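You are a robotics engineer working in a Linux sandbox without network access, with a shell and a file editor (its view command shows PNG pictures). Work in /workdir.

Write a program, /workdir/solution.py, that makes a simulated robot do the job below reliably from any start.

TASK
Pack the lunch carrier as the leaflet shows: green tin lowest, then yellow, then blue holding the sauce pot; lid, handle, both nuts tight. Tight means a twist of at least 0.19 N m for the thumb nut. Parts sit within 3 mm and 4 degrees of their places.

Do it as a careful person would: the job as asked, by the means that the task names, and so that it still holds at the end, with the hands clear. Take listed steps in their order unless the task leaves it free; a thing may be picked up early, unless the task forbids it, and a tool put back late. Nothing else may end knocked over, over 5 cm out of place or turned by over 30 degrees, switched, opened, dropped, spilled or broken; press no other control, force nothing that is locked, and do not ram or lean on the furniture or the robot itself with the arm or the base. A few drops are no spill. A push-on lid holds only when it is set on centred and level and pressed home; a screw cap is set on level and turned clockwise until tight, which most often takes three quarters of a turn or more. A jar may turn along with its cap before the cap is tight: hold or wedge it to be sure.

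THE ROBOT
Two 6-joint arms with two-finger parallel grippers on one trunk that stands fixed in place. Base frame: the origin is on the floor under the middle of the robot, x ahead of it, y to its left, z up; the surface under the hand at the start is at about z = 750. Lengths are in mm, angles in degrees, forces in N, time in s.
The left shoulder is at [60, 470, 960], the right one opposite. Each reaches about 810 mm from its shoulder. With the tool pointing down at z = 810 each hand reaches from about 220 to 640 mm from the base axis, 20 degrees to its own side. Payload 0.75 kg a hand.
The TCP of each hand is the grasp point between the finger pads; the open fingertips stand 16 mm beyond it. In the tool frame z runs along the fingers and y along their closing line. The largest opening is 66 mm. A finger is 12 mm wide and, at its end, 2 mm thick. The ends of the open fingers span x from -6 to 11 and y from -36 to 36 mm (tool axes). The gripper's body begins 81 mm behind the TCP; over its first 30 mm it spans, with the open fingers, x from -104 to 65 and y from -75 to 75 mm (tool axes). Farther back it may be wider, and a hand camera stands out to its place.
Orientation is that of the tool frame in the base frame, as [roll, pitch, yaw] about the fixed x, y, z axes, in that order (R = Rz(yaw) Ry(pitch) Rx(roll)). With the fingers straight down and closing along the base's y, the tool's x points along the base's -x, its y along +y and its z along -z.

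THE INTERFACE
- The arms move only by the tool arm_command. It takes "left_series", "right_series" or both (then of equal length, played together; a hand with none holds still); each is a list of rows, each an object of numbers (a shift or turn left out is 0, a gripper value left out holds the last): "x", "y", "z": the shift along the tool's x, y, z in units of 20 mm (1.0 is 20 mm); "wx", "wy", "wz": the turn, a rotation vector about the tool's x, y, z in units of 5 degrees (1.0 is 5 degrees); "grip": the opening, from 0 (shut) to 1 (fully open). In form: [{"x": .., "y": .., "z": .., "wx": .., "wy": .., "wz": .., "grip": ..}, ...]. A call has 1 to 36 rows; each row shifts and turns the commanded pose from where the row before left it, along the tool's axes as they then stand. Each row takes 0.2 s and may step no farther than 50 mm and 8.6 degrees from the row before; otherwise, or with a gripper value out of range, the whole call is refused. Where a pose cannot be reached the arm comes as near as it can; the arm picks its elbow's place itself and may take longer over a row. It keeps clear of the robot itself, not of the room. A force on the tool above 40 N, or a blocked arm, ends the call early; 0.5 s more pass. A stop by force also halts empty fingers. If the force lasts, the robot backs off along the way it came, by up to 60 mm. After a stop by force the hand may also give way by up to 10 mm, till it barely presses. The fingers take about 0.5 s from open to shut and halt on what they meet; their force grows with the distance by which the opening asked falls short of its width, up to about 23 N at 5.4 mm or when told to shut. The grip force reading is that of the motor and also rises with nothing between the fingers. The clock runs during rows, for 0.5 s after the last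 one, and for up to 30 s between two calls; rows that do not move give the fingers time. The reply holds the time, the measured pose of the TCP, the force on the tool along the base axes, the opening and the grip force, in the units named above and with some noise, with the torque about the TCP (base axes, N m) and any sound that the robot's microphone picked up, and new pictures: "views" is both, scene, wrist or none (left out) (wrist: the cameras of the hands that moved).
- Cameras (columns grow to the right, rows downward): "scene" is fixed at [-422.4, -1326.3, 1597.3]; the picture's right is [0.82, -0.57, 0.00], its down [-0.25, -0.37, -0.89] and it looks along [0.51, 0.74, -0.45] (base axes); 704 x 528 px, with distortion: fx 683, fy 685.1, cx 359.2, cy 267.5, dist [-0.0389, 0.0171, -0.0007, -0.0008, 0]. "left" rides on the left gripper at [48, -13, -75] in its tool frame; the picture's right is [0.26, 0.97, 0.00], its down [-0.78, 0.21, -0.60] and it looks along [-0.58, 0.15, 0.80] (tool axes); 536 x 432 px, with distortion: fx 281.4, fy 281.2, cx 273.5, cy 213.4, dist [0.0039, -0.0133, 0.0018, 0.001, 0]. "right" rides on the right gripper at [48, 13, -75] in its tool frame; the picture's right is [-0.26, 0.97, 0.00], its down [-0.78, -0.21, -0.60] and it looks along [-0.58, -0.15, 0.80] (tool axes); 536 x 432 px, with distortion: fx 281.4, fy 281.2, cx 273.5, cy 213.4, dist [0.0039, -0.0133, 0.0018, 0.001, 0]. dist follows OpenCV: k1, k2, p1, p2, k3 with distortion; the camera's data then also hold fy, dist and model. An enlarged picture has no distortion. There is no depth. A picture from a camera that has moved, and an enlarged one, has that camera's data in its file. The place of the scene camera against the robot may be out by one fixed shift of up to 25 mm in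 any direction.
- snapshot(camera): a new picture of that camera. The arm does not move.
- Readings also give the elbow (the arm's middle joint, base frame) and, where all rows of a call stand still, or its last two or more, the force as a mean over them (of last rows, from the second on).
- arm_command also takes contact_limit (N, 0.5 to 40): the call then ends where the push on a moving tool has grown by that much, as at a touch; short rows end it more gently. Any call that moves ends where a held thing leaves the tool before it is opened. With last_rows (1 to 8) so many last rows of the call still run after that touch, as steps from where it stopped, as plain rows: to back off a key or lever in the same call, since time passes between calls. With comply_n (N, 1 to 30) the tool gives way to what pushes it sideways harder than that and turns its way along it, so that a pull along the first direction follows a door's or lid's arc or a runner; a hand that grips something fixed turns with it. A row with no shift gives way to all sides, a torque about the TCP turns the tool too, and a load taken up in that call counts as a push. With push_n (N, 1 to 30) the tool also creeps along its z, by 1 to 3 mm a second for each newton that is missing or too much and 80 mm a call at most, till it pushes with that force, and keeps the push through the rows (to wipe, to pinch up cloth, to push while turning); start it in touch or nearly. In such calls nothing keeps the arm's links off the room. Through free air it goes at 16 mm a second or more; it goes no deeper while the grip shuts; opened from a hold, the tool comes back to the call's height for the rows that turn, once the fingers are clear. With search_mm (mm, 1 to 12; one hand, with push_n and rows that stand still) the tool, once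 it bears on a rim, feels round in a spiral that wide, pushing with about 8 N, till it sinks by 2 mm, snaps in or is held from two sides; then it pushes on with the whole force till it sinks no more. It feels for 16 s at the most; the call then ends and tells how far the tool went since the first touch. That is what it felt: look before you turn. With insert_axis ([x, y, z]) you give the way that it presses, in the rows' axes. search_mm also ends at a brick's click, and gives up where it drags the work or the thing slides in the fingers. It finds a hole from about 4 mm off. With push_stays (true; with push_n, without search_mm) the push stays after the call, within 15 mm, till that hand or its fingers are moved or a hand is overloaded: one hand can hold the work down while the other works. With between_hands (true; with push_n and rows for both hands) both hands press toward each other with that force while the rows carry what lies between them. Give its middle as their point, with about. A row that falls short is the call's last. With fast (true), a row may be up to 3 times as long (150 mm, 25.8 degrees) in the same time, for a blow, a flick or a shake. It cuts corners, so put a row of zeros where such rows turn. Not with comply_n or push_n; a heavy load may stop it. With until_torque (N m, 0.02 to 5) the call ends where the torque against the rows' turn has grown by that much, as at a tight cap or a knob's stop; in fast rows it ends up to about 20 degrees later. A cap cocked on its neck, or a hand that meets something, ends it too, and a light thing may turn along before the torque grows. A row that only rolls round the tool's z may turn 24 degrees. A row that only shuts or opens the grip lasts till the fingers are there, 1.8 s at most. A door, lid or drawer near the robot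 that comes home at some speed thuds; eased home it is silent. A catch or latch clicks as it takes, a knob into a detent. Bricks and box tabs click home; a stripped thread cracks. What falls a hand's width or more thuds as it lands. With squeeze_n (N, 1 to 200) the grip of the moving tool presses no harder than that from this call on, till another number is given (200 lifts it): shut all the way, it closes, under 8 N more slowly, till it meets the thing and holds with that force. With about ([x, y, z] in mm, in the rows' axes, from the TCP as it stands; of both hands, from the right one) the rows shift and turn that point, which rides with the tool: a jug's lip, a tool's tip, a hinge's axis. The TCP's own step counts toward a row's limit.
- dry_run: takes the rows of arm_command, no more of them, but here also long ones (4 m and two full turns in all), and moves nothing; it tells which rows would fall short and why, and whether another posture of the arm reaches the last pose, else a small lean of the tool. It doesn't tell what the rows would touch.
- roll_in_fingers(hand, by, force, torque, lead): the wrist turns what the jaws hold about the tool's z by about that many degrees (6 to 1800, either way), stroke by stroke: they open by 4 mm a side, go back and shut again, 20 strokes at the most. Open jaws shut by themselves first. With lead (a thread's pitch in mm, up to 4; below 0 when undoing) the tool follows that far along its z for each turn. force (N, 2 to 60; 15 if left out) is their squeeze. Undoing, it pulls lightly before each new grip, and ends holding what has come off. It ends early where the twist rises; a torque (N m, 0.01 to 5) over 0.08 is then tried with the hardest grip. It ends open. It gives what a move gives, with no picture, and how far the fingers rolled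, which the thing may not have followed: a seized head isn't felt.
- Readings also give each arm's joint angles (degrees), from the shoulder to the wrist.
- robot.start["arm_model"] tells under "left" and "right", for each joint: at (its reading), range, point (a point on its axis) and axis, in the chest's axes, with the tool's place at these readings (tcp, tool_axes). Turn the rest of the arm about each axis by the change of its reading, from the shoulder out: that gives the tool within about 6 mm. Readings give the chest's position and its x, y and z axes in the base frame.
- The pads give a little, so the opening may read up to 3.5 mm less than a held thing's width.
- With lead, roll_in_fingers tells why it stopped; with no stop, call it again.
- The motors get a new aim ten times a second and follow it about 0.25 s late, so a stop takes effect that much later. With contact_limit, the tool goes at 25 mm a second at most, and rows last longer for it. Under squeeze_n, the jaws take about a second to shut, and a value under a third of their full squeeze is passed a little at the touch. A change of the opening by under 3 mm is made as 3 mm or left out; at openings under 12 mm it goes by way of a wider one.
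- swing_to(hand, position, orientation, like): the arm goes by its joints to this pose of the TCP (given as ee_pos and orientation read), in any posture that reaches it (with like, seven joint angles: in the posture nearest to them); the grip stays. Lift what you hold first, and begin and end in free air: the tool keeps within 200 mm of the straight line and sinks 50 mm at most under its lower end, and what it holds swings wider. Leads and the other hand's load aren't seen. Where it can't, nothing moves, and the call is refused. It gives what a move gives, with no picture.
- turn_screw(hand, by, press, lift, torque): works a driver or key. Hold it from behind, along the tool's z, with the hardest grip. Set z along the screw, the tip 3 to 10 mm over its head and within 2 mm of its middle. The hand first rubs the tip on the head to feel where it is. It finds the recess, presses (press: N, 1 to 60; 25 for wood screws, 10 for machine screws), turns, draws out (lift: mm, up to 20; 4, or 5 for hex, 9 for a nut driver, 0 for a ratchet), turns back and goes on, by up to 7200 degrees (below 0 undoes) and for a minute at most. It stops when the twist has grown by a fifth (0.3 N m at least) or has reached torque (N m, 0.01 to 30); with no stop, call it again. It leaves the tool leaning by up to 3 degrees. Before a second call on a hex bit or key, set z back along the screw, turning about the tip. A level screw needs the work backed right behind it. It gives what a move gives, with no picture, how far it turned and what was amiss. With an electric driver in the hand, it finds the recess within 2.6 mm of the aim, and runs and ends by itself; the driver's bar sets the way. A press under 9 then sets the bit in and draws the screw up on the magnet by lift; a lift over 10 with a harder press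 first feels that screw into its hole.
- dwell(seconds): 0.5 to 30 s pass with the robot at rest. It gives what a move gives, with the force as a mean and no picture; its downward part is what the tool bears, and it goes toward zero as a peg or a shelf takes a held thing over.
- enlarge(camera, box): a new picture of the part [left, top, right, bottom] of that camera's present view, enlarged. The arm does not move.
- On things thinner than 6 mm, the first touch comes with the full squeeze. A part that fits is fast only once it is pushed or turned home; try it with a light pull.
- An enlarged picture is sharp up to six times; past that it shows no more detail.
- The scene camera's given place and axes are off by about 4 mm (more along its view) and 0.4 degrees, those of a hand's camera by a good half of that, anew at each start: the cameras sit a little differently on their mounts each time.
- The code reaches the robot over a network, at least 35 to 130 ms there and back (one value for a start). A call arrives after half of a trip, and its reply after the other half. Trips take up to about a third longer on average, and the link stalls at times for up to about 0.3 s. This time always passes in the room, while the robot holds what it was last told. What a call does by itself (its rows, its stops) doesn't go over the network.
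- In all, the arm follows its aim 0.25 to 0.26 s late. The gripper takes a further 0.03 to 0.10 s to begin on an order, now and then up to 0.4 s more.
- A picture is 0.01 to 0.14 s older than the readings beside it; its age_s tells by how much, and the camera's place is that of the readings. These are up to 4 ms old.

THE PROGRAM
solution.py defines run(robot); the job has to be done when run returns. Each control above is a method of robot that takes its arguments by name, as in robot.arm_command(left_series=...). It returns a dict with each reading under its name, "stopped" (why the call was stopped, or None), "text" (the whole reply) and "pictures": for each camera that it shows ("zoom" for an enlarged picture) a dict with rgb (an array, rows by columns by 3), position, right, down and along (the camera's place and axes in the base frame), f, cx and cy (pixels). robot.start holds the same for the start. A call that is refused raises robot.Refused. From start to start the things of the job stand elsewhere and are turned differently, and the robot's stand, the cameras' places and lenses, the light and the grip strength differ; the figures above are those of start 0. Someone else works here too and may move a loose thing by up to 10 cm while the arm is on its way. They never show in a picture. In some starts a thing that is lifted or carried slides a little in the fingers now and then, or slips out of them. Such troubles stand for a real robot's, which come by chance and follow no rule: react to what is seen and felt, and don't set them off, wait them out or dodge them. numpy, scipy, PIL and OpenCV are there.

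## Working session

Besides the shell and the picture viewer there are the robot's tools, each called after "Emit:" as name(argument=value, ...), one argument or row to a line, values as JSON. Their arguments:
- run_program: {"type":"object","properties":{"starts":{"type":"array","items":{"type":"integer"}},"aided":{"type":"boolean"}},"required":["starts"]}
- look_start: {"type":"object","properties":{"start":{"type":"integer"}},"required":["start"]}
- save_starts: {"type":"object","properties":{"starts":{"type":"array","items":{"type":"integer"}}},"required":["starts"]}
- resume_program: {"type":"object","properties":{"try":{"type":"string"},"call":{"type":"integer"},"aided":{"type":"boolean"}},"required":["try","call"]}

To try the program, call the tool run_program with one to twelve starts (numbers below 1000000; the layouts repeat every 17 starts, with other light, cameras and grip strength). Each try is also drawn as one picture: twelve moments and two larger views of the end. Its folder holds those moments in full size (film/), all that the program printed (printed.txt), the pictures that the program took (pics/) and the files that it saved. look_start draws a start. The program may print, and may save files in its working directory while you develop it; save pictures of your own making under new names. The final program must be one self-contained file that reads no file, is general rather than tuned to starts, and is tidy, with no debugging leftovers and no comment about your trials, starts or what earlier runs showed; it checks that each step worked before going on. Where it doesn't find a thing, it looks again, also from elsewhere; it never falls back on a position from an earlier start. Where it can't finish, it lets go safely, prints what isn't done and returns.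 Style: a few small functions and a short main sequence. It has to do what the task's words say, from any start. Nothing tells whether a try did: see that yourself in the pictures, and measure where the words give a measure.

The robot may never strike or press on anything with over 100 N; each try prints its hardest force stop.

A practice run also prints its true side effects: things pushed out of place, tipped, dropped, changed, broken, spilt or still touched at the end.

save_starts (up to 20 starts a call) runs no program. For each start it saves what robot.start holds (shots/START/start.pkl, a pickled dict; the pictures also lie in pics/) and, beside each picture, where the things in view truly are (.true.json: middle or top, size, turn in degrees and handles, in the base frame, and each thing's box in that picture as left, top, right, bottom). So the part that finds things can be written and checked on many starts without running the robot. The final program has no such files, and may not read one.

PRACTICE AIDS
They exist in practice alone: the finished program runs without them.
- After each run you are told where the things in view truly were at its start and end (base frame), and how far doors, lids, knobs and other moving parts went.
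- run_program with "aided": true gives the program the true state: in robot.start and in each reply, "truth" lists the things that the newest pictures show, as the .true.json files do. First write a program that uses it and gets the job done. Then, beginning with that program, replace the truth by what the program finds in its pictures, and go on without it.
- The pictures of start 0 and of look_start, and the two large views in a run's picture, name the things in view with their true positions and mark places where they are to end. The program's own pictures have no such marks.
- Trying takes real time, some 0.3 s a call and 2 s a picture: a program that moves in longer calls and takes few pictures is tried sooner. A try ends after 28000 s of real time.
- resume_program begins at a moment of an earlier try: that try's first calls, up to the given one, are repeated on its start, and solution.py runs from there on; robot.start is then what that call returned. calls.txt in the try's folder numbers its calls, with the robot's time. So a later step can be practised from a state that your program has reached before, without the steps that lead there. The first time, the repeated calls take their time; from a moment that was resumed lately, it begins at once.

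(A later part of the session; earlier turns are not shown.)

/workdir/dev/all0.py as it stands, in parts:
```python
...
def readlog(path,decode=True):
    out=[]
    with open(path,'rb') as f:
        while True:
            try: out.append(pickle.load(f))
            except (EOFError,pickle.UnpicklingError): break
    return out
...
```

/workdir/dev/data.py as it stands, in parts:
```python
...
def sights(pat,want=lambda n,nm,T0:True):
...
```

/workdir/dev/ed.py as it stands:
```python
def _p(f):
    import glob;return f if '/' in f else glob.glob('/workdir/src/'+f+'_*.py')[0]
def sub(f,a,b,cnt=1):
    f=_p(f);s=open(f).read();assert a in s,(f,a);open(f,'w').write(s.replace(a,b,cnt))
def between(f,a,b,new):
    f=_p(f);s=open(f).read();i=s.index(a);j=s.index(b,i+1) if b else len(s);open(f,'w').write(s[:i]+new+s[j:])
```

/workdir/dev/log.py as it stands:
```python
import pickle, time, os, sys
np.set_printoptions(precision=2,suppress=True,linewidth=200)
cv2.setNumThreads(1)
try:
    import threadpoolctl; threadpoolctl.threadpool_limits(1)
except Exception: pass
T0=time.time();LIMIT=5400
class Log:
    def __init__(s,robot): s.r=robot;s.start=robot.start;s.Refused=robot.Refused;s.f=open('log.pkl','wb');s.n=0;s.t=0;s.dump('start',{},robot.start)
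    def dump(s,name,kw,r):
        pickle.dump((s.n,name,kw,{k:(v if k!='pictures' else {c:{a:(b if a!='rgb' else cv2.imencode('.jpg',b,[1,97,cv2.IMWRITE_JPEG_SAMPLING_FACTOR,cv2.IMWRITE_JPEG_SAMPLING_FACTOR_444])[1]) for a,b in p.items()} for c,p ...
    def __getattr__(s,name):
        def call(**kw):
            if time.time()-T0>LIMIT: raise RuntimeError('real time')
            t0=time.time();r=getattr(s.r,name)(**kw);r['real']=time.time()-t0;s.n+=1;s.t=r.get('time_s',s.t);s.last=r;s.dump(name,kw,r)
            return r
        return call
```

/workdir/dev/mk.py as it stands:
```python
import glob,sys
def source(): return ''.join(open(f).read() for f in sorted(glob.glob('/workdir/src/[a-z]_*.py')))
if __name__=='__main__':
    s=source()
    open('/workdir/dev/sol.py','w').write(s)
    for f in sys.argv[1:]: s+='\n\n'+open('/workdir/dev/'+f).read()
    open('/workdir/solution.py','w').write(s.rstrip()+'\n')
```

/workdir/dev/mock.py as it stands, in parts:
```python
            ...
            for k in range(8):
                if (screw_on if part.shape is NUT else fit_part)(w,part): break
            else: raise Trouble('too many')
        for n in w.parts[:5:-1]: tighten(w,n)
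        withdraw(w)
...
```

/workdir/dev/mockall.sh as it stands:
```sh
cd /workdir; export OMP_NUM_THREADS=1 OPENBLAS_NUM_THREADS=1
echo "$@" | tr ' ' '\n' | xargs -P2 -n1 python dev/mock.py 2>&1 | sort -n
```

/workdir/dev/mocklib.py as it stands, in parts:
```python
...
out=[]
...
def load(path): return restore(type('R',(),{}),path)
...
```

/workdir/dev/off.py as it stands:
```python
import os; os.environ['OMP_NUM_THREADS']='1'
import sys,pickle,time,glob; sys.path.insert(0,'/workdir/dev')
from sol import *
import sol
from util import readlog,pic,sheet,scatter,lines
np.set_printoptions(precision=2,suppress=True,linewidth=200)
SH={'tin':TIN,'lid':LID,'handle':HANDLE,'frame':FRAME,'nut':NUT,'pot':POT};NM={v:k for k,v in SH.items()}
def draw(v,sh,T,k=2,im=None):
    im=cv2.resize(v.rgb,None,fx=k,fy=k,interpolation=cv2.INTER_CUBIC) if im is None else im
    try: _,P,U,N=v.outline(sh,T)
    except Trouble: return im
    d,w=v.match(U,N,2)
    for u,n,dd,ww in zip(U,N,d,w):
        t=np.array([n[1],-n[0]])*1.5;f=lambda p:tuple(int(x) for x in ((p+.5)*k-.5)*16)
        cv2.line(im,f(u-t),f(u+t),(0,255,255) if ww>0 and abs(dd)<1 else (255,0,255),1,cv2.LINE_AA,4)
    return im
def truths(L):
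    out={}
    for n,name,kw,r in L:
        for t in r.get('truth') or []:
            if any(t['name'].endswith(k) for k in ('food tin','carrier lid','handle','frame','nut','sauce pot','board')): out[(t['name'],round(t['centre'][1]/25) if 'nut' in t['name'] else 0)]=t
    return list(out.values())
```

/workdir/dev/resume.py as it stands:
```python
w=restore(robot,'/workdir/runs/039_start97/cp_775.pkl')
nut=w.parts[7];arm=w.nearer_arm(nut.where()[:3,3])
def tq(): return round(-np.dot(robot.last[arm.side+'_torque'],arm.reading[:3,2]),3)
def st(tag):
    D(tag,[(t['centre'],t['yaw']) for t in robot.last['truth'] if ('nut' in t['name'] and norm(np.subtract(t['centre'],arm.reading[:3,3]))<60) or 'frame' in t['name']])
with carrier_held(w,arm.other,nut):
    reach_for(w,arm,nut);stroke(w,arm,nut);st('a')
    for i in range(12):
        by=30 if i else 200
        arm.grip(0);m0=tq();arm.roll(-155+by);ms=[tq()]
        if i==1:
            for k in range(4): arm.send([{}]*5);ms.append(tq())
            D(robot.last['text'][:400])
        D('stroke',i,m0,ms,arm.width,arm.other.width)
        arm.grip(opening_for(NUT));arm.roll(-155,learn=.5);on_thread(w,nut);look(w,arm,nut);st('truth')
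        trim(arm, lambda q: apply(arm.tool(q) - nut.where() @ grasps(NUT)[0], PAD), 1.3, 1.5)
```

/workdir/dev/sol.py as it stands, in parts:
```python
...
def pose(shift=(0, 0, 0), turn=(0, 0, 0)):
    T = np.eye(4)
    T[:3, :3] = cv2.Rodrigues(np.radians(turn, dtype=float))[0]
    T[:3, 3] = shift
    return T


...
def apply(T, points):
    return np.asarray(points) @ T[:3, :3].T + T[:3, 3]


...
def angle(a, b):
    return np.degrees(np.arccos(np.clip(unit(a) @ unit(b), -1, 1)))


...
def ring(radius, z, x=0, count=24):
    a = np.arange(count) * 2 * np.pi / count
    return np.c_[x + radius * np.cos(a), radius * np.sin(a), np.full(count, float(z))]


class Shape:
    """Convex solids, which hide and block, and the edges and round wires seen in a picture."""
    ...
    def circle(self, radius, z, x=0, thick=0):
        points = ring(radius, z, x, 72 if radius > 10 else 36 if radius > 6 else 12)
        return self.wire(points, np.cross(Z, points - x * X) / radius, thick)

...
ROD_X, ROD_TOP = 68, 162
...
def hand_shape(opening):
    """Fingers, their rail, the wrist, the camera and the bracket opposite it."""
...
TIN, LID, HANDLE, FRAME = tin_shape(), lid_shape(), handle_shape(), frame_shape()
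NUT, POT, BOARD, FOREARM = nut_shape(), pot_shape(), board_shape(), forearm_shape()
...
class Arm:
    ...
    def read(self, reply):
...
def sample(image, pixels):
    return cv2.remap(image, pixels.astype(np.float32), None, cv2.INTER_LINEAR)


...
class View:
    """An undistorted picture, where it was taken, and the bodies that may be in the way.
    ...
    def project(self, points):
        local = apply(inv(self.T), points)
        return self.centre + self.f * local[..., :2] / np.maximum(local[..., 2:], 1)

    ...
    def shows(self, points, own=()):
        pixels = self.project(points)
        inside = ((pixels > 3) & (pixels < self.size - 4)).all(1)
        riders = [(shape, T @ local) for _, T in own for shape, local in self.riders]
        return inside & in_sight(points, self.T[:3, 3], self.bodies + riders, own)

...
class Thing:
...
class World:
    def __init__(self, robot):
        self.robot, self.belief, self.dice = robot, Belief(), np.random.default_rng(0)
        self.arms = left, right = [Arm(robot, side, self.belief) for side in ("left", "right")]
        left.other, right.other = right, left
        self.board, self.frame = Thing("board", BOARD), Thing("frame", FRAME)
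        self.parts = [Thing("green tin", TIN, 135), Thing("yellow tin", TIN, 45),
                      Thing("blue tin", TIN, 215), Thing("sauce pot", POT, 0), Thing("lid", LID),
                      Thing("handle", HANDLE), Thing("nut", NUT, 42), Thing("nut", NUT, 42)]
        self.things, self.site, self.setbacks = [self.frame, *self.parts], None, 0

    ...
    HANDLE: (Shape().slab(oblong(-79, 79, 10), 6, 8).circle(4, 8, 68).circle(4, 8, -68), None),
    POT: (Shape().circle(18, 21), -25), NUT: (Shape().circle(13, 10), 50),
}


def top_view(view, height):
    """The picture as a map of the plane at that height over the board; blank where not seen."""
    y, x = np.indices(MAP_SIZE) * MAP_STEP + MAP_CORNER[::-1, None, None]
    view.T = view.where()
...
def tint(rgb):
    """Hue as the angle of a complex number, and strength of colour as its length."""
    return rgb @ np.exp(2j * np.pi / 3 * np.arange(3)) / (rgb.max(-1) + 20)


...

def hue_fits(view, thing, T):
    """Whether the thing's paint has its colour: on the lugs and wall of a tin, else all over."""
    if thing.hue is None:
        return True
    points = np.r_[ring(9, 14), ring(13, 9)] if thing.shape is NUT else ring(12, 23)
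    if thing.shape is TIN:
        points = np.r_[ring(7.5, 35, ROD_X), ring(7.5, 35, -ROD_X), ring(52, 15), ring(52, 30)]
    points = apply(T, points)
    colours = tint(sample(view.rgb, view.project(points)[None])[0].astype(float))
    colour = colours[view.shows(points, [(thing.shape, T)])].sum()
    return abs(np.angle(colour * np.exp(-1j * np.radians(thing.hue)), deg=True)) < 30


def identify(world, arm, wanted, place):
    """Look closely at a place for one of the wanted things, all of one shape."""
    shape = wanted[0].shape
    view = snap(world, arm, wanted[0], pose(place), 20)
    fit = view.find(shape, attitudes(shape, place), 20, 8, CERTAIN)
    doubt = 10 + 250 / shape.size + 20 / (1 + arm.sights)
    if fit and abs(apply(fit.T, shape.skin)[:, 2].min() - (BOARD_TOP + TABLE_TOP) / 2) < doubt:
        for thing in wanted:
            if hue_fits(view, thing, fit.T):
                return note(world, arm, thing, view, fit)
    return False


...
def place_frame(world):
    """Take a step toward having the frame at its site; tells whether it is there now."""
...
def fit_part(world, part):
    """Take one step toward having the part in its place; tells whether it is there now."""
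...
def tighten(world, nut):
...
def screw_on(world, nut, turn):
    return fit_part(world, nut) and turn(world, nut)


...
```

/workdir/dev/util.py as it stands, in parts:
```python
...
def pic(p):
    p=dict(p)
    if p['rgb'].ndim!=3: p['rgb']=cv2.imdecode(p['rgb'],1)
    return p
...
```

View /workdir/tmp/s.png

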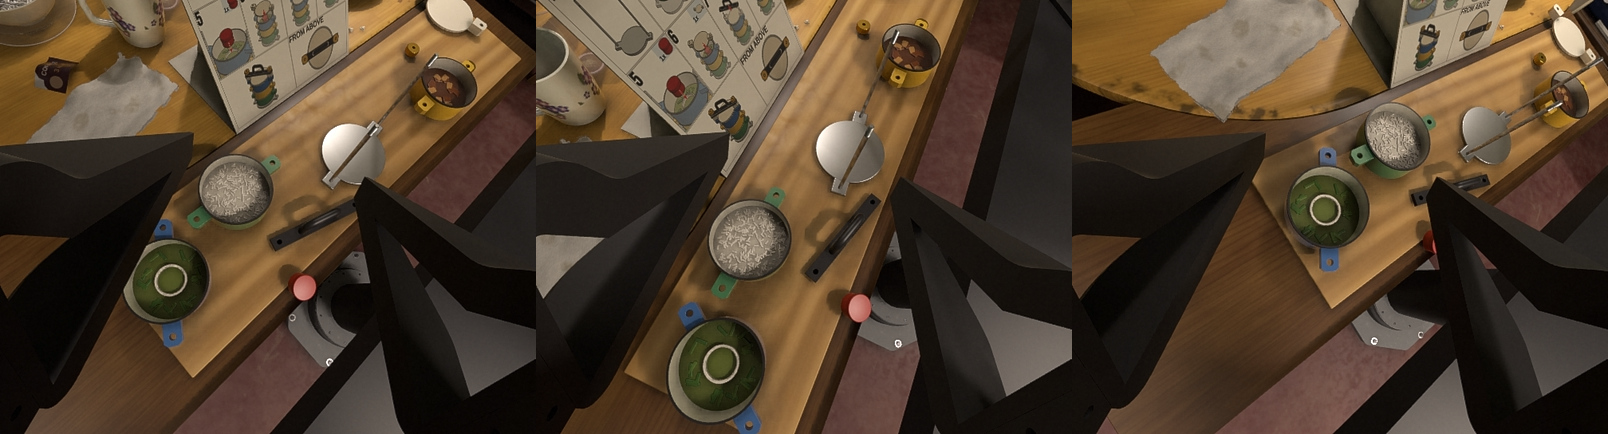

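```bash
cd /workdir; cat > tmp/hues.py <<'E'
import sys; sys.path.insert(0,'/workdir/dev')
from off import *
import re,collections
SHN={'TIN':TIN,'LID':LID,'HANDLE':HANDLE,'FRAME':FRAME,'NUT':NUT,'POT':POT,'FOREARM':FOREARM}
R=collections.defaultdict(list)
for d in sorted(glob.glob('runs/03[5-9]_*')+glob.glob('runs/04[34]_*')):
    try:
        t=open(d+'/dbg.txt').read();L={n:r for n,_,_,r in readlog(d+'/log.pkl')};S=readlog(d+'/sights.pkl')
    except Exception as e: continue
    saw={int(n):nm for n,nm in re.findall(r'^ *(\d+) +\d+ +saw (\w+ tin|sauce pot|nut) .* 7[56]\d\.\d? *\]',t,re.M)}
    if '115' in d: saw.update({n:'green tin' for n in (197,202,207,223,228)})
    for n,sh,VT,_,b,bodies in S:
        if n in saw and b and sh in SHN:
            p=pic(L[n]['pictures']['zoom']);v=View.__new__(View);v.rgb=p['rgb'];v.f=p['f'];v.centre=np.array([p['cx'],p['cy']]);v.size=np.array(v.rgb.shape[1::-1]);v.T=pose();v.riders=()
            v.bodies=[(SHN.get(s) or hand_shape(s),T) for s,T in bodies];shape=SHN[sh];T=b[0]
            def hue(points):
                points=apply(T,points);c=tint(sample(v.rgb,v.project(points)[None])[0].astype(float))[v.shows(points,[(shape,T)])]
                return (np.angle(c.sum(),deg=True)+60)%360-60,abs(c.mean()) if len(c) else 0
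            points = np.r_[ring(9, 14), ring(13, 9)] if shape is NUT else ring(12, 23)
            if shape is TIN: points=np.r_[ring(7.5, 35, ROD_X), ring(7.5, 35, -ROD_X), ring(52, 15), ring(52, 30)]
            R[saw[n]].append((*hue(points),hue(points[:48])[0],int(d.split('start')[1]),n))
for k,v in R.items():
    v=np.array(v);print(k,len(v),'hue',np.percentile(v[:,0],[0,1,5,50,95,99,100]).round(),'lugs',np.percentile(v[:,2],[0,1,5,50,95,99,100]).round(),'sat',np.percentile(v[:,1],[1,50]).round(2))
    med=sorted((round(np.median(v[v[:,3]==s,0])),int(s)) for s in set(v[:,3]));print('   by start',med[:4],med[-4:])
E
python tmp/hues.py
```

```text
blue tin 414 hue [-46.   0. 205. 215. 220. 223. 285.] lugs [  0.   0. 210. 214. 217. 218. 219.] sat [0.01 0.28]
   by start [(211, 90), (212, 55), (212, 56), (212, 69)] [(218, 113), (218, 115), (219, 120), (220, 121)]
yellow tin 634 hue [ 0.  0. 32. 44. 47. 53. 53.] lugs [ 0.  0.  0. 45. 48. 53. 56.] sat [0.   0.55]
   by start [(31, 57), (39, 118), (40, 106), (40, 111)] [(46, 107), (46, 117), (47, 123), (52, 63)]
green tin 906 hue [  0.   0.  60. 110. 131. 141. 144.] lugs [  0.   0.  58. 129. 141. 145. 151.] sat [0.   0.25]
   by start [(90, 111), (96, 89), (97, 96), (97, 103)] [(121, 55), (128, 79), (128, 80), (132, 74)]
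sauce pot 352 hue [0. 1. 3. 4. 5. 5. 8.] lugs [0. 1. 3. 4. 5. 5. 8.] sat [0.34 0.63]
   by start [(2, 64), (2, 79), (3, 58), (3, 80)] [(5, 100), (5, 103), (5, 111), (5, 119)]
nut 773 hue [32. 35. 36. 40. 43. 47. 51.] lugs [32. 35. 36. 40. 43. 47. 51.] sat [0.36 0.58]
   by start [(36, 96), (36, 106), (37, 69), (37, 103)] [(42, 74), (43, 79), (43, 80), (43, 123)]
```

```bash
cd /workdir; python - <<'E'
s=open('tmp/hues.py').read()
s=s.replace("(\\w+ tin|sauce pot|nut) .* 7[56]","(\\w+ tin) .* 7[5]")
s=s[:s.index("            R[saw[n]]")]+'''            eye=apply(inv(T),np.zeros(3));R[saw[n]].append((*hue(points),*hue(points[:48]),*hue(points[48:]),angle(eye,Z),int(d.split('start')[1]),n))
pickle.dump(dict(R),open('tmp/hues.pkl','wb'))
P=lambda x:np.percentile(x,[0,1,5,50,95,99,100]).round()
for k,v in R.items():
    v=np.array(v);print(k,len(v),'all',P(v[v[:,1]>0,0]),'lugs',P(v[v[:,3]>0,2]),(v[:,3]==0).sum(),'wall',P(v[v[:,5]>0,4]))
    u=v[(v[:,6]<40)&(v[:,3]>0)];print('   steep',len(u),P(u[:,0]),P(u[:,2]),P(100*u[:,3]))
    print(u[np.argsort(u[:,2])][[0,1,2,3,-2,-1]].round(2))
'''
open('tmp/hues2.py','w').write(s)
E
python tmp/hues2.py
```

```text
blue tin 414 all [-46.  21. 210. 215. 220. 223. 285.] lugs [204. 210. 212. 215. 217. 218. 219.] 17 wall [-57. -39. -14.  32. 266. 287. 297.]
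   steep 327 [-46. 206. 212. 216. 220. 227. 285.] [208. 211. 212. 215. 217. 218. 219.] [17. 21. 27. 39. 45. 47. 48.]
[[111.92   0.01 208.11   0.4   31.2    0.15  30.1   86.   303.  ]
 [204.39   0.11 209.66   0.35  34.99   0.26  24.35  90.   286.  ]
 [210.58   0.35 210.58   0.35   0.     0.    13.71  93.   321.  ]
 [209.3    0.23 210.9    0.27 201.25   0.13  39.99  90.    55.  ]
 [221.94   0.23 218.16   0.33 -15.54   0.07  24.26 120.   277.  ]
 [220.56   0.22 219.43   0.26 227.43   0.13  39.03 120.    48.  ]]
yellow tin 634 all [25. 31. 36. 44. 47. 53. 53.] lugs [31. 32. 39. 45. 48. 53. 56.] 50 wall [-47.   1.  35.  40.  45. 255. 293.]
   steep 441 [25. 31. 32. 44. 47. 53. 53.] [31. 32. 33. 45. 48. 53. 56.] [10. 21. 36. 58. 63. 64. 64.]
[[ 24.56   0.18  31.17   0.4  259.     0.06  22.13  57.    16.  ]
 [ 30.31   0.29  31.96   0.39 254.49   0.05  21.01  57.   839.  ]
 [ 30.8    0.29  32.32   0.38 293.48   0.03  16.49  57.   636.  ]
 [ 30.61   0.27  32.33   0.37 251.45   0.05  16.98  57.   580.  ]
 [ 53.16   0.48  53.98   0.5   50.49   0.44  17.52  63.   118.  ]
 [ 49.03   0.26  56.05   0.2   39.6    0.45  18.99 100.   246.  ]]
green tin 609 all [ 34.  39.  73. 111. 130. 133. 144.] lugs [ 84.  96. 113. 130. 141. 145. 151.] 44 wall [34. 38. 41. 63. 87. 93. 99.]
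   steep 358 [ 67.  72.  87. 112. 132. 136. 144.] [ 94.  96. 112. 130. 143. 145. 151.] [11. 14. 16. 29. 34. 35. 37.]
[[ 78.9    0.21  93.51   0.17  60.47   0.33  38.   111.    94.  ]
 [ 77.15   0.18  93.98   0.14  57.97   0.31  33.13 120.   308.  ]
 [ 94.37   0.15  94.37   0.15   0.     0.    15.18 103.   268.  ]
 [ 78.96   0.17  95.31   0.12  62.88   0.29  38.14  94.    94.  ]
 [129.47   0.21 148.2    0.23  82.93   0.27  37.99  79.     8.  ]
 [124.95   0.19 151.12   0.21  72.54   0.29  31.66  79.    87.  ]]
```

```bash
cd /workdir; cat > tmp/e3.py <<'E'
import sys; sys.path.insert(0,'/workdir/dev')
from ed import *
between('h','def hue_fits(','def identify','''def hue_fits(view, thing, T):
    """Whether the thing's paint shows, and has its colour."""
    if thing.hue is None:
        return True
    points = apply(T, PAINT[thing.shape])
    colours = tint(sample(view.rgb, view.project(points)[None])[0].astype(float))
    colour = colours[view.shows(points, [(thing.shape, T)])].sum()
    off = np.angle(colour * np.exp(-1j * np.radians(thing.hue)), deg=True)
    return abs(colour) > 1 and abs(off) < 35


''')
sub('h','''NUT: (Shape().circle(13, 10), 50),
}
''','''NUT: (Shape().circle(13, 10), 50),
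}
PAINT = {  # a tin is told by its lugs, as its wall takes on the colour of the board
    TIN: np.r_[ring(7.5, 35, ROD_X), ring(7.5, 35, -ROD_X)],
    POT: np.r_[ring(12, 23), ring(18, 20)], NUT: np.r_[ring(9, 14), ring(13, 9)],
}
''')
between('f','        self.parts = [Thing("green','        self.things, self.site','''        self.parts = [Thing("green tin", TIN, 120), Thing("yellow tin", TIN, 40),
                      Thing("blue tin", TIN, 215), Thing("sauce pot", POT, -5), Thing("lid", LID),
                      Thing("handle", HANDLE), Thing("nut", NUT, 45), Thing("nut", NUT, 45)]
''')
E
python tmp/e3.py; python dev/mk.py log.py dbg.py
python - <<'E'
s=open('/workdir/tmp/hues.py').read()
s=s.replace(".* 7[56]",".* 7[5]")
s=s[:s.index("            def hue(")]+'''            names={'green tin':120,'yellow tin':40,'blue tin':215} if shape is TIN else {'sauce pot':-5,'nut':45}
            R[saw[n],angle(apply(inv(T),np.zeros(3)),Z)<45].append(tuple(k for k,h in names.items() if hue_fits(v,Thing(k,shape,h),T)))
for k,v in sorted(R.items()): print(k,collections.Counter(v))
'''
open('/workdir/tmp/hues3.py','w').write(s)
E
python tmp/hues3.py
python - <<'E'
import sys; sys.path.insert(0,'/workdir/dev')
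from ed import *
sub('/workdir/dev/mock.py',"if (screw_on if part.shape is NUT else fit_part)(w,part): break","if screw_on(w,part,run_down if part is w.parts[6] else tighten) if part.shape is NUT else fit_part(w,part): break")
sub('/workdir/dev/mock.py',"for n in w.parts[:5:-1]: tighten(w,n)","tighten(w,w.parts[6])")
E
cat > tmp/x116.py <<'E'
import sys; sys.path.insert(0,'/workdir/dev')
from mocklib import *
w=load('runs/044_start116/cp_568.pkl');p=w.parts[7]
while not screw_on(w,p,tighten): pass
print(out);out.clear()
w=load('runs/044_start120/cp_205.pkl');w.setbacks=1
while not place_frame(w): pass
print(out);out.clear()
w=load('runs/044_start122/cp_648.pkl');w.setbacks=2;p=w.parts[7]
while not screw_on(w,p,tighten): pass
print(out);out.clear()
E
python tmp/x116.py
```

```text
('blue tin', np.False_) Counter({('blue tin',): 38})
('blue tin', np.True_) Counter({('blue tin',): 358, (): 18})
('green tin', np.False_) Counter({('green tin',): 130})
('green tin', np.True_) Counter({('green tin',): 430, (): 49})
('nut', np.False_) Counter({('nut',): 84})
('nut', np.True_) Counter({('nut',): 678})
('sauce pot', np.False_) Counter({('sauce pot',): 11})
('sauce pot', np.True_) Counter({('sauce pot',): 341})
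('yellow tin', np.False_) Counter({('yellow tin',): 95})
('yellow tin', np.True_) Counter({('yellow tin',): 487, (): 52})
['NUT:l0', 'hold:r60']
['frame:r15>(432,-6,88)']
['nut:r30>(275,-48,120)', 'NUT:l0', 'hold:r45']
```

```bash
cd /workdir; timeout 570 sh dev/mockall.sh 0 1 2 3 4 5 6 8 12 14 16 | cut -c1-420
```

```text
0 15 handle:r0>(529,-215,-60) nut:r15>(393,25,-30) nut:l0>(457,201,0) frame:r15>(417,-7,-90) GREEN:l15 YELLOW:r0 BLUE:l15 SAUCE:l15 LID:r0 HANDLE:r30 NUT:r0 hold:l44 NUT:l0 hold:r44 hold:l45 | 45s
1 15 handle:r0>(557,-261,-105) nut:r0>(401,-34,-151) nut:l15>(404,141,179) frame:r15>(425,-2,-91) GREEN:l15 YELLOW:r0 BLUE:l15 SAUCE:l15 LID:r0 HANDLE:r30 NUT:r0 hold:l45 NUT:l0 hold:r45 hold:l44 | 31s
2 16 handle:l15>(421,174,-104) nut:r15>(400,30,-89) nut:l0>(476,271,-89) frame:l30>(425,-1,-89) GREEN:l15 YELLOW:r0 BLUE:l15 SAUCE:l15 LID:r0 HANDLE:l30 nut:r15>(556,-222,91) NUT:r0 hold:l45 NUT:l0 hold:r45 hold:l44 | 40s
3 13 frame:l0>(369,18,90) GREEN:l0 YELLOW:r0 BLUE:l0 SAUCE:l0 LID:r0 HANDLE:l30 NUT:r0 hold:l45 nut:r15>(257,-30,150) NUT:l0 hold:r45 hold:l44 | 35s
4 18 handle:r0>(546,-364,-104) handle:r0>(546,-428,-120) yellow:r0>(530,-300,165) frame:r15>(474,-156,-75) green:l30>(522,-12,-90) GREEN:r15 YELLOW:r0 blue:l30>(514,-28,-30) BLUE:r44 SAUCE:r30 LID:r30 HANDLE:r0 NUT:r0 hold:l45 nut:r15>(586,-284,29) NUT:r0 hold:l59 hold:l44 | 44s
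5 14 handle:l0>(307,326,-90) nut:l15>(355,310,-120) frame:l0>(323,54,-104) GREEN:l0 YELLOW:r0 BLUE:l0 SAUCE:l0 LID:r0 HANDLE:l0 NUT:r0 hold:l45 NUT:l0 hold:r60 hold:l44 | 40s
6 18 handle:r0>(600,-350,-120) yellow:r0>(496,-334,-120) frame:r15>(480,-174,-75) green:l30>(504,-30,-75) GREEN:r44 YELLOW:r0 blue:l30>(504,-30,105) BLUE:r15 sauce:r44>(456,-270,180) SAUCE:r15 LID:r0 HANDLE:r0 NUT:r0 hold:l45 nut:r30>(576,-270,-30) NUT:r0 hold:l59 hold:l44 | 43s
8 16 handle:l15>(447,192,-104) nut:r15>(407,-32,-60) nut:l15>(415,272,-60) frame:l30>(431,0,-90) GREEN:l15 YELLOW:r15 BLUE:l15 SAUCE:l15 LID:r0 HANDLE:l30 nut:r15>(551,-240,150) NUT:r0 hold:l45 NUT:l0 hold:r45 hold:l44 | 37s
12 16 handle:l0>(407,244,-90) yellow:r0>(495,-124,-90) frame:l15>(431,4,-90) GREEN:l15 YELLOW:r15 BLUE:l15 SAUCE:l15 LID:r0 HANDLE:l30 nut:r30>(463,-156,-60) NUT:r0 hold:l45 nut:l15>(423,148,-30) NUT:l0 hold:r45 hold:l44 | 33s
14 16 handle:l0>(444,194,-76) nut:r30>(396,-252,119) nut:r0>(400,-28,149) nut:l15>(477,274,179) frame:l15>(425,19,-105) GREEN:l0 YELLOW:r15 BLUE:l0 SAUCE:l15 LID:r0 HANDLE:l30 NUT:r0 hold:l44 NUT:l0 hold:r44 hold:l45 | 41s
16 14 handle:l0>(469,210,-166) frame:r0>(425,3,-91) GREEN:l15 YELLOW:r15 BLUE:l0 SAUCE:l15 LID:r0 HANDLE:l30 NUT:r0 hold:l45 nut:l44>(499,129,-31) NUT:l0 hold:r45 hold:l44 | 27s
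```

```bash
cd /workdir; python dev/mk.py log.py dbg.py; df -h /workdir | tail -1
```

```text
/dev/vda        252G   14G   68G  17% /
```

Emit:
run_program(
  starts=[125,126,127,128,129,130,131,132,133,135,137,138],
  aided=true,
)

```text
start 125: the program ran to its end; ended at 746 s after 255 calls; force stops 0; side effects: none; picture: runs/045_start125/film.png
truly, at the start (base frame, mm): carrier frame middle [579.0, -110.0, 839.0], turned -90.0 degrees; green food tin middle [523.0, 96.0, 779.0], turned -88.0 degrees; yellow food tin middle [500.0, -295.0, 779.0], turned -90.0 degrees; blue food tin middle [566.0, 287.0, 779.0], turned 73.0 degrees; red sauce pot middle [428.0, 57.0, 767.0], turned -173.0 degrees; carrier lid middle [505.0, -485.0, 768.0], turned 166.0 degrees; carrier handle middle [447.0, -106.0, 781.0], turned -94.0 degrees; thumb nut middle [635.0, -220.0, 765.0], turned -71.0 degrees; thumb nut middle [583.0, -282.0, 765.0], turned -97.0 degrees; long bamboo board middle [544.0, -110.0, 754.0], turned -90.0 degrees
truly, at the end (base frame, mm): carrier frame middle [579.0, -110.0, 839.0], turned -90.0 degrees; green food tin middle [523.0, 96.0, 779.0], turned -88.0 degrees; yellow food tin middle [500.0, -295.0, 779.0], turned -90.0 degrees; blue food tin middle [566.0, 287.0, 779.0], turned 73.0 degrees; red sauce pot middle [428.0, 57.0, 767.0], turned -173.0 degrees; carrier lid middle [505.0, -485.0, 768.0], turned 166.0 degrees; carrier handle middle [601.0, -382.0, 781.0], turned -105.0 degrees; thumb nut middle [635.0, -220.0, 765.0], turned -71.0 degrees; thumb nut middle [583.0, -282.0, 765.0], turned -97.0 degrees
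no place for the frame within reach
no place for the frame within reach
no place for the frame within reach
no place for the frame within reach
no place for the frame within reach
no place for the frame within reach
no place for the frame within reach
Not done: put on the green tin; put on the yellow tin; put on the blue tin; put on the sauce pot; put on the lid; put on the handle; screw on the first nut; screw on and tighten the second nut; tighten the first nut

start 126: the program ran to its end; ended at 1480 s after 749 calls; force stops 0; side effects: lc tin blue on the floor; picture: runs/045_start126/film.png
truly, at the start (base frame, mm): carrier frame middle [480.0, -3.0, 839.0], turned -90.0 degrees; green food tin middle [483.0, 183.0, 779.0], turned -90.0 degrees; yellow food tin middle [400.0, -163.0, 779.0], turned -174.0 degrees; blue food tin middle [361.0, 383.0, 779.0], turned 117.0 degrees; red sauce pot middle [327.0, 215.0, 767.0], turned 178.0 degrees; carrier lid middle [492.0, -332.0, 768.0], turned -90.0 degrees; carrier handle middle [345.0, 50.0, 781.0], turned 78.0 degrees; thumb nut middle [553.0, -191.0, 765.0], turned 48.0 degrees; thumb nut middle [382.0, -306.0, 765.0], turned 143.0 degrees; long bamboo board middle [445.0, -3.0, 754.0], turned -90.0 degrees; lunch leaflet middle [663.0, 15.0, 874.0], turned -90.0 degrees
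truly, at the end (base frame, mm): carrier frame middle [422.0, -4.0, 839.0], turned -93.0 degrees; green food tin middle [424.0, -4.0, 786.0], turned -93.0 degrees; yellow food tin middle [423.0, -3.0, 824.0], turned 87.0 degrees; blue food tin middle [231.0, 597.0, 21.0], turned -148.0 degrees; red sauce pot middle [327.0, 215.0, 766.0], turned 178.0 degrees; carrier lid middle [492.0, -332.0, 768.0], turned -90.0 degrees; carrier handle middle [345.0, 50.0, 781.0], turned 78.0 degrees; thumb nut middle [553.0, -191.0, 765.0], turned 48.0 degrees; thumb nut middle [382.0, -306.0, 765.0], turned 143.0 degrees
the left arm stopped: stopped in row 5 (left hand): the held thing left the tool; the commanded pose is now the measured one
cannot find: blue tin
cannot find: blue tin
cannot find: blue tin
cannot find: blue tin
cannot find: blue tin
cannot find: blue tin
Not done: put on the blue tin; put on the sauce pot; put on the lid; put on the handle; screw on the first nut; screw on and tighten the second nut; tighten the first nut

start 127: the program ran to its end; ended at 1859 s after 874 calls; force stops 0; side effects: none; picture: runs/045_start127/film.png
truly, at the start (base frame, mm): carrier frame middle [530.0, 0.0, 839.0], turned -90.0 degrees; green food tin middle [535.0, 185.0, 779.0], turned -90.0 degrees; yellow food tin middle [437.0, -173.0, 779.0], turned -155.0 degrees; blue food tin middle [531.0, 354.0, 779.0], turned 158.0 degrees; red sauce pot middle [400.0, 222.0, 769.0], turned 35.0 degrees; carrier lid middle [503.0, -376.0, 768.0], turned -8.0 degrees; carrier handle middle [420.0, 5.0, 781.0], turned -90.0 degrees; thumb nut middle [565.0, -135.0, 765.0], turned -90.0 degrees; thumb nut middle [592.0, -217.0, 765.0], turned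 162.0 degrees; long bamboo board middle [495.0, 0.0, 754.0], turned -90.0 degrees; rice crumb middle [662.0, -176.0, 753.0], turned -90.0 degrees; rice crumb middle [690.0, -152.0, 753.0], turned -20.0 degrees; lunch leaflet middle [713.0, 15.0, 874.0], turned -90.0 degrees
truly, at the end (base frame, mm): carrier frame middle [438.0, -124.0, 839.0], turned -77.0 degrees; green food tin middle [439.0, -124.0, 787.0], turned -77.0 degrees; yellow food tin middle [438.0, -124.0, 824.0], turned -77.0 degrees; blue food tin middle [437.0, -124.0, 862.0], turned 103.0 degrees; red sauce pot middle [438.0, -123.0, 865.0], turned 19.0 degrees; carrier lid middle [437.0, -124.0, 889.0], turned -77.0 degrees; carrier handle middle [438.0, -124.0, 922.0], turned -77.0 degrees; thumb nut middle [423.0, -58.0, 914.0], turned -129.0 degrees; thumb nut middle [454.0, -190.0, 914.0], turned 116.0 degrees

start 128: the program ran to its end; ended at 1647 s after 800 calls; force stops 0; side effects: none; picture: runs/045_start128/film.png
truly, at the start (base frame, mm): carrier frame middle [430.0, -64.0, 839.0], turned -90.0 degrees; green food tin middle [435.0, 121.0, 779.0], turned -90.0 degrees; yellow food tin middle [351.0, -249.0, 779.0], turned -90.0 degrees; blue food tin middle [413.0, 310.0, 779.0], turned 33.0 degrees; red sauce pot middle [296.0, 61.0, 769.0], turned 35.0 degrees; carrier lid middle [460.0, -434.0, 768.0], turned 12.0 degrees; carrier handle middle [320.0, -59.0, 781.0], turned -90.0 degrees; thumb nut middle [436.0, -176.0, 765.0], turned -13.0 degrees; thumb nut middle [497.0, -248.0, 765.0], turned -66.0 degrees; long bamboo board middle [395.0, -64.0, 754.0], turned -90.0 degrees; lunch leaflet middle [613.0, -35.0, 874.0], turned -90.0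 degrees; rice crumb middle [562.0, -226.0, 753.0], turned -90.0 degrees; rice crumb middle [590.0, -202.0, 753.0], turned -20.0 degrees; rice crumb middle [622.0, -214.0, 753.0], turned -170.0 degrees
truly, at the end (base frame, mm): carrier frame middle [377.0, -21.0, 839.0], turned -87.0 degrees; green food tin middle [377.0, -22.0, 786.0], turned -88.0 degrees; yellow food tin middle [377.0, -21.0, 824.0], turned -88.0 degrees; blue food tin middle [376.0, -22.0, 862.0], turned 93.0 degrees; red sauce pot middle [376.0, -22.0, 865.0], turned 71.0 degrees; carrier lid middle [376.0, -21.0, 889.0], turned 93.0 degrees; carrier handle middle [376.0, -21.0, 922.0], turned -88.0 degrees; thumb nut middle [374.0, 47.0, 914.0], turned 158.0 degrees; thumb nut middle [380.0, -89.0, 914.0], turned -77.0 degrees; rice crumb middle [550.0, -248.0, 753.0], turned 50.0 degrees; pitcher lid middle [803.0, -530.0, 985.0], turned -170.0 degrees; rice crumb middle [562.0, -226.0, 753.0], turned -90.0 degrees; rice crumb middle [557.0, -182.0, 753.0], turned 120.0 degrees; rice crumb middle [590.0, -202.0, 753.0], turned -20.0 degrees

start 129: the program ran to its end; ended at 1722 s after 850 calls; force stops 0; side effects: none; picture: runs/045_start129/film.png
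truly, at the start (base frame, mm): carrier frame middle [471.0, 80.0, 839.0], turned -91.0 degrees; green food tin middle [479.0, 265.0, 779.0], turned -91.0 degrees; yellow food tin middle [389.0, -104.0, 779.0], turned -91.0 degrees; blue food tin middle [468.0, 447.0, 779.0], turned -149.0 degrees; red sauce pot middle [367.0, 220.0, 769.0], turned 24.0 degrees; carrier lid middle [453.0, -299.0, 768.0], turned -3.0 degrees; carrier handle middle [361.0, 87.0, 781.0], turned -91.0 degrees; thumb nut middle [492.0, -206.0, 765.0], turned -17.0 degrees; thumb nut middle [323.0, 131.0, 762.0], turned -115.0 degrees; long bamboo board middle [436.0, 81.0, 754.0], turned -91.0 degrees; rice crumb middle [612.0, -126.0, 753.0], turned -90.0 degrees; lunch leaflet middle [659.0, 69.0, 874.0], turned -89.0 degrees
truly, at the end (base frame, mm): carrier frame middle [389.0, 0.0, 839.0], turned -98.0 degrees; green food tin middle [389.0, 0.0, 787.0], turned -98.0 degrees; yellow food tin middle [389.0, 1.0, 824.0], turned -98.0 degrees; blue food tin middle [389.0, 1.0, 862.0], turned 82.0 degrees; red sauce pot middle [389.0, 0.0, 865.0], turned -13.0 degrees; carrier lid middle [389.0, 1.0, 889.0], turned 82.0 degrees; carrier handle middle [388.0, 1.0, 922.0], turned -98.0 degrees; thumb nut middle [379.0, -67.0, 914.0], turned 132.0 degrees; thumb nut middle [399.0, 68.0, 914.0], turned 28.0 degrees
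lost the blue tin

start 130: the program ran to its end; ended at 1809 s after 922 calls; force stops 0; side effects: none; picture: runs/045_start130/film.png
truly, at the start (base frame, mm): carrier frame middle [480.0, 50.0, 839.0], turned -90.0 degrees; green food tin middle [526.0, 274.0, 779.0], turned 178.0 degrees; yellow food tin middle [400.0, -135.0, 779.0], turned -90.0 degrees; blue food tin middle [423.0, 434.0, 779.0], turned -180.0 degrees; red sauce pot middle [340.0, 196.0, 769.0], turned 57.0 degrees; carrier lid middle [507.0, -334.0, 768.0], turned 85.0 degrees; carrier handle middle [368.0, 67.0, 781.0], turned -102.0 degrees; thumb nut middle [559.0, -196.0, 761.0], turned -22.0 degrees; thumb nut middle [368.0, -262.0, 765.0], turned -117.0 degrees; long bamboo board middle [445.0, 50.0, 754.0], turned -90.0 degrees; lunch leaflet middle [663.0, 65.0, 874.0], turned -90.0 degrees; rice crumb middle [612.0, -126.0, 753.0], turned -90.0 degrees; rice crumb middle [640.0, -102.0, 753.0], turned -20.0 degrees; rice crumb middle [672.0, -114.0, 753.0], turned -170.0 degrees
truly, at the end (base frame, mm): carrier frame middle [382.0, 34.0, 839.0], turned -108.0 degrees; green food tin middle [382.0, 33.0, 787.0], turned -108.0 degrees; yellow food tin middle [382.0, 34.0, 824.0], turned 72.0 degrees; blue food tin middle [381.0, 35.0, 862.0], turned 73.0 degrees; red sauce pot middle [382.0, 34.0, 865.0], turned 71.0 degrees; carrier lid middle [381.0, 35.0, 889.0], turned 73.0 degrees; carrier handle middle [381.0, 35.0, 922.0], turned -108.0 degrees; thumb nut middle [361.0, -31.0, 914.0], turned 33.0 degrees
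the right arm stopped: stopped in row 5 (right hand): the held thing left the tool; the commanded pose is now the measured one

start 131: the program ran to its end; ended at 1921 s after 938 calls; force stops 0; side effects: none; picture: runs/045_start131/film.png
truly, at the start (base frame, mm): carrier frame middle [530.0, 100.0, 839.0], turned -90.0 degrees; green food tin middle [523.0, 278.0, 779.0], turned 5.0 degrees; yellow food tin middle [450.0, -85.0, 779.0], turned -90.0 degrees; blue food tin middle [461.0, 514.0, 779.0], turned -8.0 degrees; red sauce pot middle [437.0, 404.0, 769.0], turned 118.0 degrees; carrier lid middle [593.0, -222.0, 768.0], turned 72.0 degrees; carrier handle middle [388.0, 90.0, 781.0], turned -90.0 degrees; thumb nut middle [565.0, -35.0, 765.0], turned -90.0 degrees; thumb nut middle [439.0, 137.0, 765.0], turned -34.0 degrees; long bamboo board middle [495.0, 100.0, 754.0], turned -90.0 degrees; lunch leaflet middle [713.0, 115.0, 874.0], turned -90.0 degrees
truly, at the end (base frame, mm): carrier frame middle [435.0, 120.0, 839.0], turned -102.0 degrees; green food tin middle [436.0, 120.0, 787.0], turned -102.0 degrees; yellow food tin middle [435.0, 120.0, 824.0], turned -103.0 degrees; blue food tin middle [436.0, 120.0, 862.0], turned -103.0 degrees; red sauce pot middle [436.0, 120.0, 865.0], turned 78.0 degrees; carrier lid middle [436.0, 120.0, 889.0], turned 78.0 degrees; carrier handle middle [435.0, 120.0, 922.0], turned -103.0 degrees; thumb nut middle [421.0, 53.0, 914.0], turned -58.0 degrees; thumb nut middle [449.0, 186.0, 914.0], turned -170.0 degrees
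lost the green tin
the handle has moved

start 132: the program ran to its end; ended at 1799 s after 873 calls; force stops 0; side effects: none; picture: runs/045_start132/film.png
truly, at the start (base frame, mm): carrier frame middle [430.0, -50.0, 839.0], turned -90.0 degrees; green food tin middle [435.0, 135.0, 779.0], turned -90.0 degrees; yellow food tin middle [350.0, -235.0, 779.0], turned -90.0 degrees; blue food tin middle [401.0, 322.0, 779.0], turned 148.0 degrees; red sauce pot middle [276.0, 196.0, 766.0], turned 139.0 degrees; carrier lid middle [462.0, -429.0, 768.0], turned -171.0 degrees; carrier handle middle [320.0, -45.0, 781.0], turned -90.0 degrees; thumb nut middle [447.0, -276.0, 765.0], turned 107.0 degrees; thumb nut middle [349.0, -341.0, 765.0], turned 87.0 degrees; long bamboo board middle [395.0, -50.0, 754.0], turned -90.0 degrees; lunch leaflet middle [613.0, -35.0, 874.0], turned -90.0 degrees; rice crumb middle [590.0, -202.0, 753.0], turned -20.0 degrees; dish rag middle [669.0, 264.0, 753.0], its own corners [[570.0, 370.0, 754.0], [652.0, 122.0, 754.0], [762.0, 159.0, 755.0], [684.0, 404.0, 753.0]], 99% lying open
truly, at the end (base frame, mm): carrier frame middle [380.0, -20.0, 839.0], turned -81.0 degrees; green food tin middle [380.0, -21.0, 787.0], turned -80.0 degrees; yellow food tin middle [380.0, -21.0, 824.0], turned -81.0 degrees; blue food tin middle [379.0, -20.0, 862.0], turned 99.0 degrees; red sauce pot middle [379.0, -21.0, 865.0], turned 117.0 degrees; carrier lid middle [379.0, -20.0, 889.0], turned -81.0 degrees; carrier handle middle [379.0, -20.0, 922.0], turned -81.0 degrees; thumb nut middle [369.0, 47.0, 914.0], turned 15.0 degrees; thumb nut middle [390.0, -87.0, 914.0], turned 54.0 degrees; rice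 crumb middle [550.0, -248.0, 753.0], turned 50.0 degrees; pitcher lid middle [803.0, -530.0, 985.0], turned -170.0 degrees; rice crumb middle [562.0, -226.0, 753.0], turned -90.0 degrees; rice crumb middle [557.0, -182.0, 753.0], turned 120.0 degrees; rice crumb middle [590.0, -202.0, 753.0], turned -20.0 degrees
lost the nut

start 133: the program ran to its end; ended at 1876 s after 923 calls; force stops 0; side effects: none; picture: runs/045_start133/film.png
truly, at the start (base frame, mm): carrier frame middle [524.0, 17.0, 839.0], turned -91.0 degrees; green food tin middle [531.0, 202.0, 779.0], turned -91.0 degrees; yellow food tin middle [442.0, -167.0, 779.0], turned -91.0 degrees; blue food tin middle [439.0, 393.0, 779.0], turned -78.0 degrees; red sauce pot middle [396.0, 162.0, 769.0], turned -17.0 degrees; carrier lid middle [561.0, -366.0, 768.0], turned 150.0 degrees; carrier handle middle [414.0, 23.0, 781.0], turned -91.0 degrees; thumb nut middle [604.0, -135.0, 760.0], turned 156.0 degrees; thumb nut middle [425.0, -297.0, 765.0], turned -42.0 degrees; long bamboo board middle [489.0, 18.0, 754.0], turned -91.0 degrees; lunch leaflet middle [713.0, 65.0, 874.0], turned -90.0 degrees
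truly, at the end (base frame, mm): carrier frame middle [456.0, 33.0, 839.0], turned -121.0 degrees; green food tin middle [456.0, 32.0, 787.0], turned -120.0 degrees; yellow food tin middle [456.0, 33.0, 825.0], turned -120.0 degrees; blue food tin middle [456.0, 33.0, 863.0], turned -120.0 degrees; red sauce pot middle [455.0, 34.0, 866.0], turned -16.0 degrees; carrier lid middle [457.0, 34.0, 889.0], turned 60.0 degrees; carrier handle middle [457.0, 34.0, 922.0], turned -120.0 degrees; thumb nut middle [491.0, 92.0, 914.0], turned -7.0 degrees; thumb nut middle [422.0, -25.0, 915.0], turned -136.0 degrees
the left arm stopped: stopped in row 5 (left hand): the held thing left the tool; the commanded pose is now the measured one
the fingers have missed the nut
the left hand is held up
out of the left arm's reach
out of the left arm's reach
out of the left arm's reach
out of the left arm's reach
out of the left arm's reach
Not done: screw on and tighten the second nut; tighten the first nut

start 135: the program ran to its end; ended at 1785 s after 856 calls; force stops 0; side effects: none; picture: runs/045_start135/film.png
truly, at the start (base frame, mm): carrier frame middle [523.0, -95.0, 839.0], turned -91.0 degrees; green food tin middle [571.0, 140.0, 779.0], turned 178.0 degrees; yellow food tin middle [440.0, -279.0, 779.0], turned -91.0 degrees; blue food tin middle [500.0, 321.0, 779.0], turned 9.0 degrees; red sauce pot middle [400.0, 142.0, 769.0], turned 92.0 degrees; carrier lid middle [546.0, -487.0, 768.0], turned 174.0 degrees; carrier handle middle [455.0, 53.0, 781.0], turned -174.0 degrees; thumb nut middle [584.0, 45.0, 765.0], turned -5.0 degrees; thumb nut middle [428.0, -406.0, 765.0], turned 150.0 degrees; long bamboo board middle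 [488.0, -94.0, 754.0], turned -91.0 degrees; lunch leaflet middle [713.0, -85.0, 874.0], turned -90.0 degrees
truly, at the end (base frame, mm): carrier frame middle [441.0, 6.0, 839.0], turned -91.0 degrees; green food tin middle [442.0, 5.0, 787.0], turned -91.0 degrees; yellow food tin middle [441.0, 5.0, 824.0], turned -91.0 degrees; blue food tin middle [441.0, 5.0, 862.0], turned -91.0 degrees; red sauce pot middle [441.0, 4.0, 865.0], turned 63.0 degrees; carrier lid middle [441.0, 5.0, 889.0], turned -91.0 degrees; carrier handle middle [440.0, 5.0, 922.0], turned -91.0 degrees; thumb nut middle [442.0, 74.0, 914.0], turned 130.0 degrees; thumb nut middle [440.0, -62.0, 914.0], turned 112.0 degrees

start 137: the program ran to its end; ended at 1694 s after 855 calls; force stops 0; side effects: none; picture: runs/045_start137/film.png
truly, at the start (base frame, mm): carrier frame middle [524.0, -37.0, 839.0], turned -91.0 degrees; green food tin middle [532.0, 148.0, 779.0], turned -91.0 degrees; yellow food tin middle [441.0, -220.0, 779.0], turned -91.0 degrees; blue food tin middle [478.0, 376.0, 779.0], turned -18.0 degrees; red sauce pot middle [440.0, 192.0, 769.0], turned 41.0 degrees; carrier lid middle [482.0, -414.0, 768.0], turned 27.0 degrees; carrier handle middle [414.0, -30.0, 781.0], turned -91.0 degrees; thumb nut middle [526.0, -189.0, 765.0], turned -109.0 degrees; thumb nut middle [374.0, -116.0, 762.0], turned -153.0 degrees; long bamboo board middle [489.0, -36.0, 754.0], turned -91.0 degrees; lunch leaflet middle [713.0, -35.0, 874.0], turned -90.0 degrees; rice crumb middle [650.0, -248.0, 753.0], turned 50.0 degrees
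truly, at the end (base frame, mm): carrier frame middle [420.0, -11.0, 839.0], turned -87.0 degrees; green food tin middle [420.0, -11.0, 787.0], turned -87.0 degrees; yellow food tin middle [420.0, -10.0, 824.0], turned -87.0 degrees; blue food tin middle [419.0, -11.0, 862.0], turned -87.0 degrees; red sauce pot middle [419.0, -12.0, 865.0], turned 13.0 degrees; carrier lid middle [419.0, -10.0, 889.0], turned 93.0 degrees; carrier handle middle [419.0, -10.0, 922.0], turned -87.0 degrees; thumb nut middle [423.0, -78.0, 914.0], turned 38.0 degrees; thumb nut middle [416.0, 57.0, 914.0], turned -98.0 degrees
lost the frame

start 138: the program ran to its end; ended at 1841 s after 937 calls; force stops 0; side effects: none; picture: runs/045_start138/film.png
truly, at the start (base frame, mm): carrier frame middle [524.0, 1.0, 839.0], turned -89.0 degrees; green food tin middle [525.0, 186.0, 779.0], turned -89.0 degrees; yellow food tin middle [440.0, -205.0, 779.0], turned 7.0 degrees; blue food tin middle [412.0, 387.0, 779.0], turned 69.0 degrees; red sauce pot middle [378.0, 225.0, 769.0], turned 74.0 degrees; carrier lid middle [558.0, -360.0, 768.0], turned -14.0 degrees; carrier handle middle [414.0, 4.0, 781.0], turned -89.0 degrees; thumb nut middle [562.0, -133.0, 765.0], turned -89.0 degrees; thumb nut middle [594.0, -212.0, 765.0], turned 96.0 degrees; long bamboo board middle [489.0, 0.0, 754.0], turned -89.0 degrees; lunch leaflet middle [713.0, 15.0, 874.0], turned -90.0 degrees; rice crumb middle [662.0, -176.0, 753.0], turned -90.0 degrees; rice crumb middle [657.0, -132.0, 753.0], turned 120.0 degrees; rice crumb middle [690.0, -152.0, 753.0], turned -20.0 degrees; rice crumb middle [722.0, -164.0, 753.0], turned -170.0 degrees
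truly, at the end (base frame, mm): carrier frame middle [431.0, -3.0, 839.0], turned -90.0 degrees; green food tin middle [432.0, -4.0, 787.0], turned -90.0 degrees; yellow food tin middle [431.0, -3.0, 825.0], turned -90.0 degrees; blue food tin middle [431.0, -3.0, 862.0], turned -90.0 degrees; red sauce pot middle [431.0, -4.0, 865.0], turned 43.0 degrees; carrier lid middle [430.0, -3.0, 889.0], turned 90.0 degrees; carrier handle middle [430.0, -3.0, 922.0], turned -90.0 degrees; thumb nut middle [431.0, 65.0, 914.0], turned 6.0 degrees; thumb nut middle [432.0, -71.0, 914.0], turned -118.0 degrees
lost the nut
lost the nut
```

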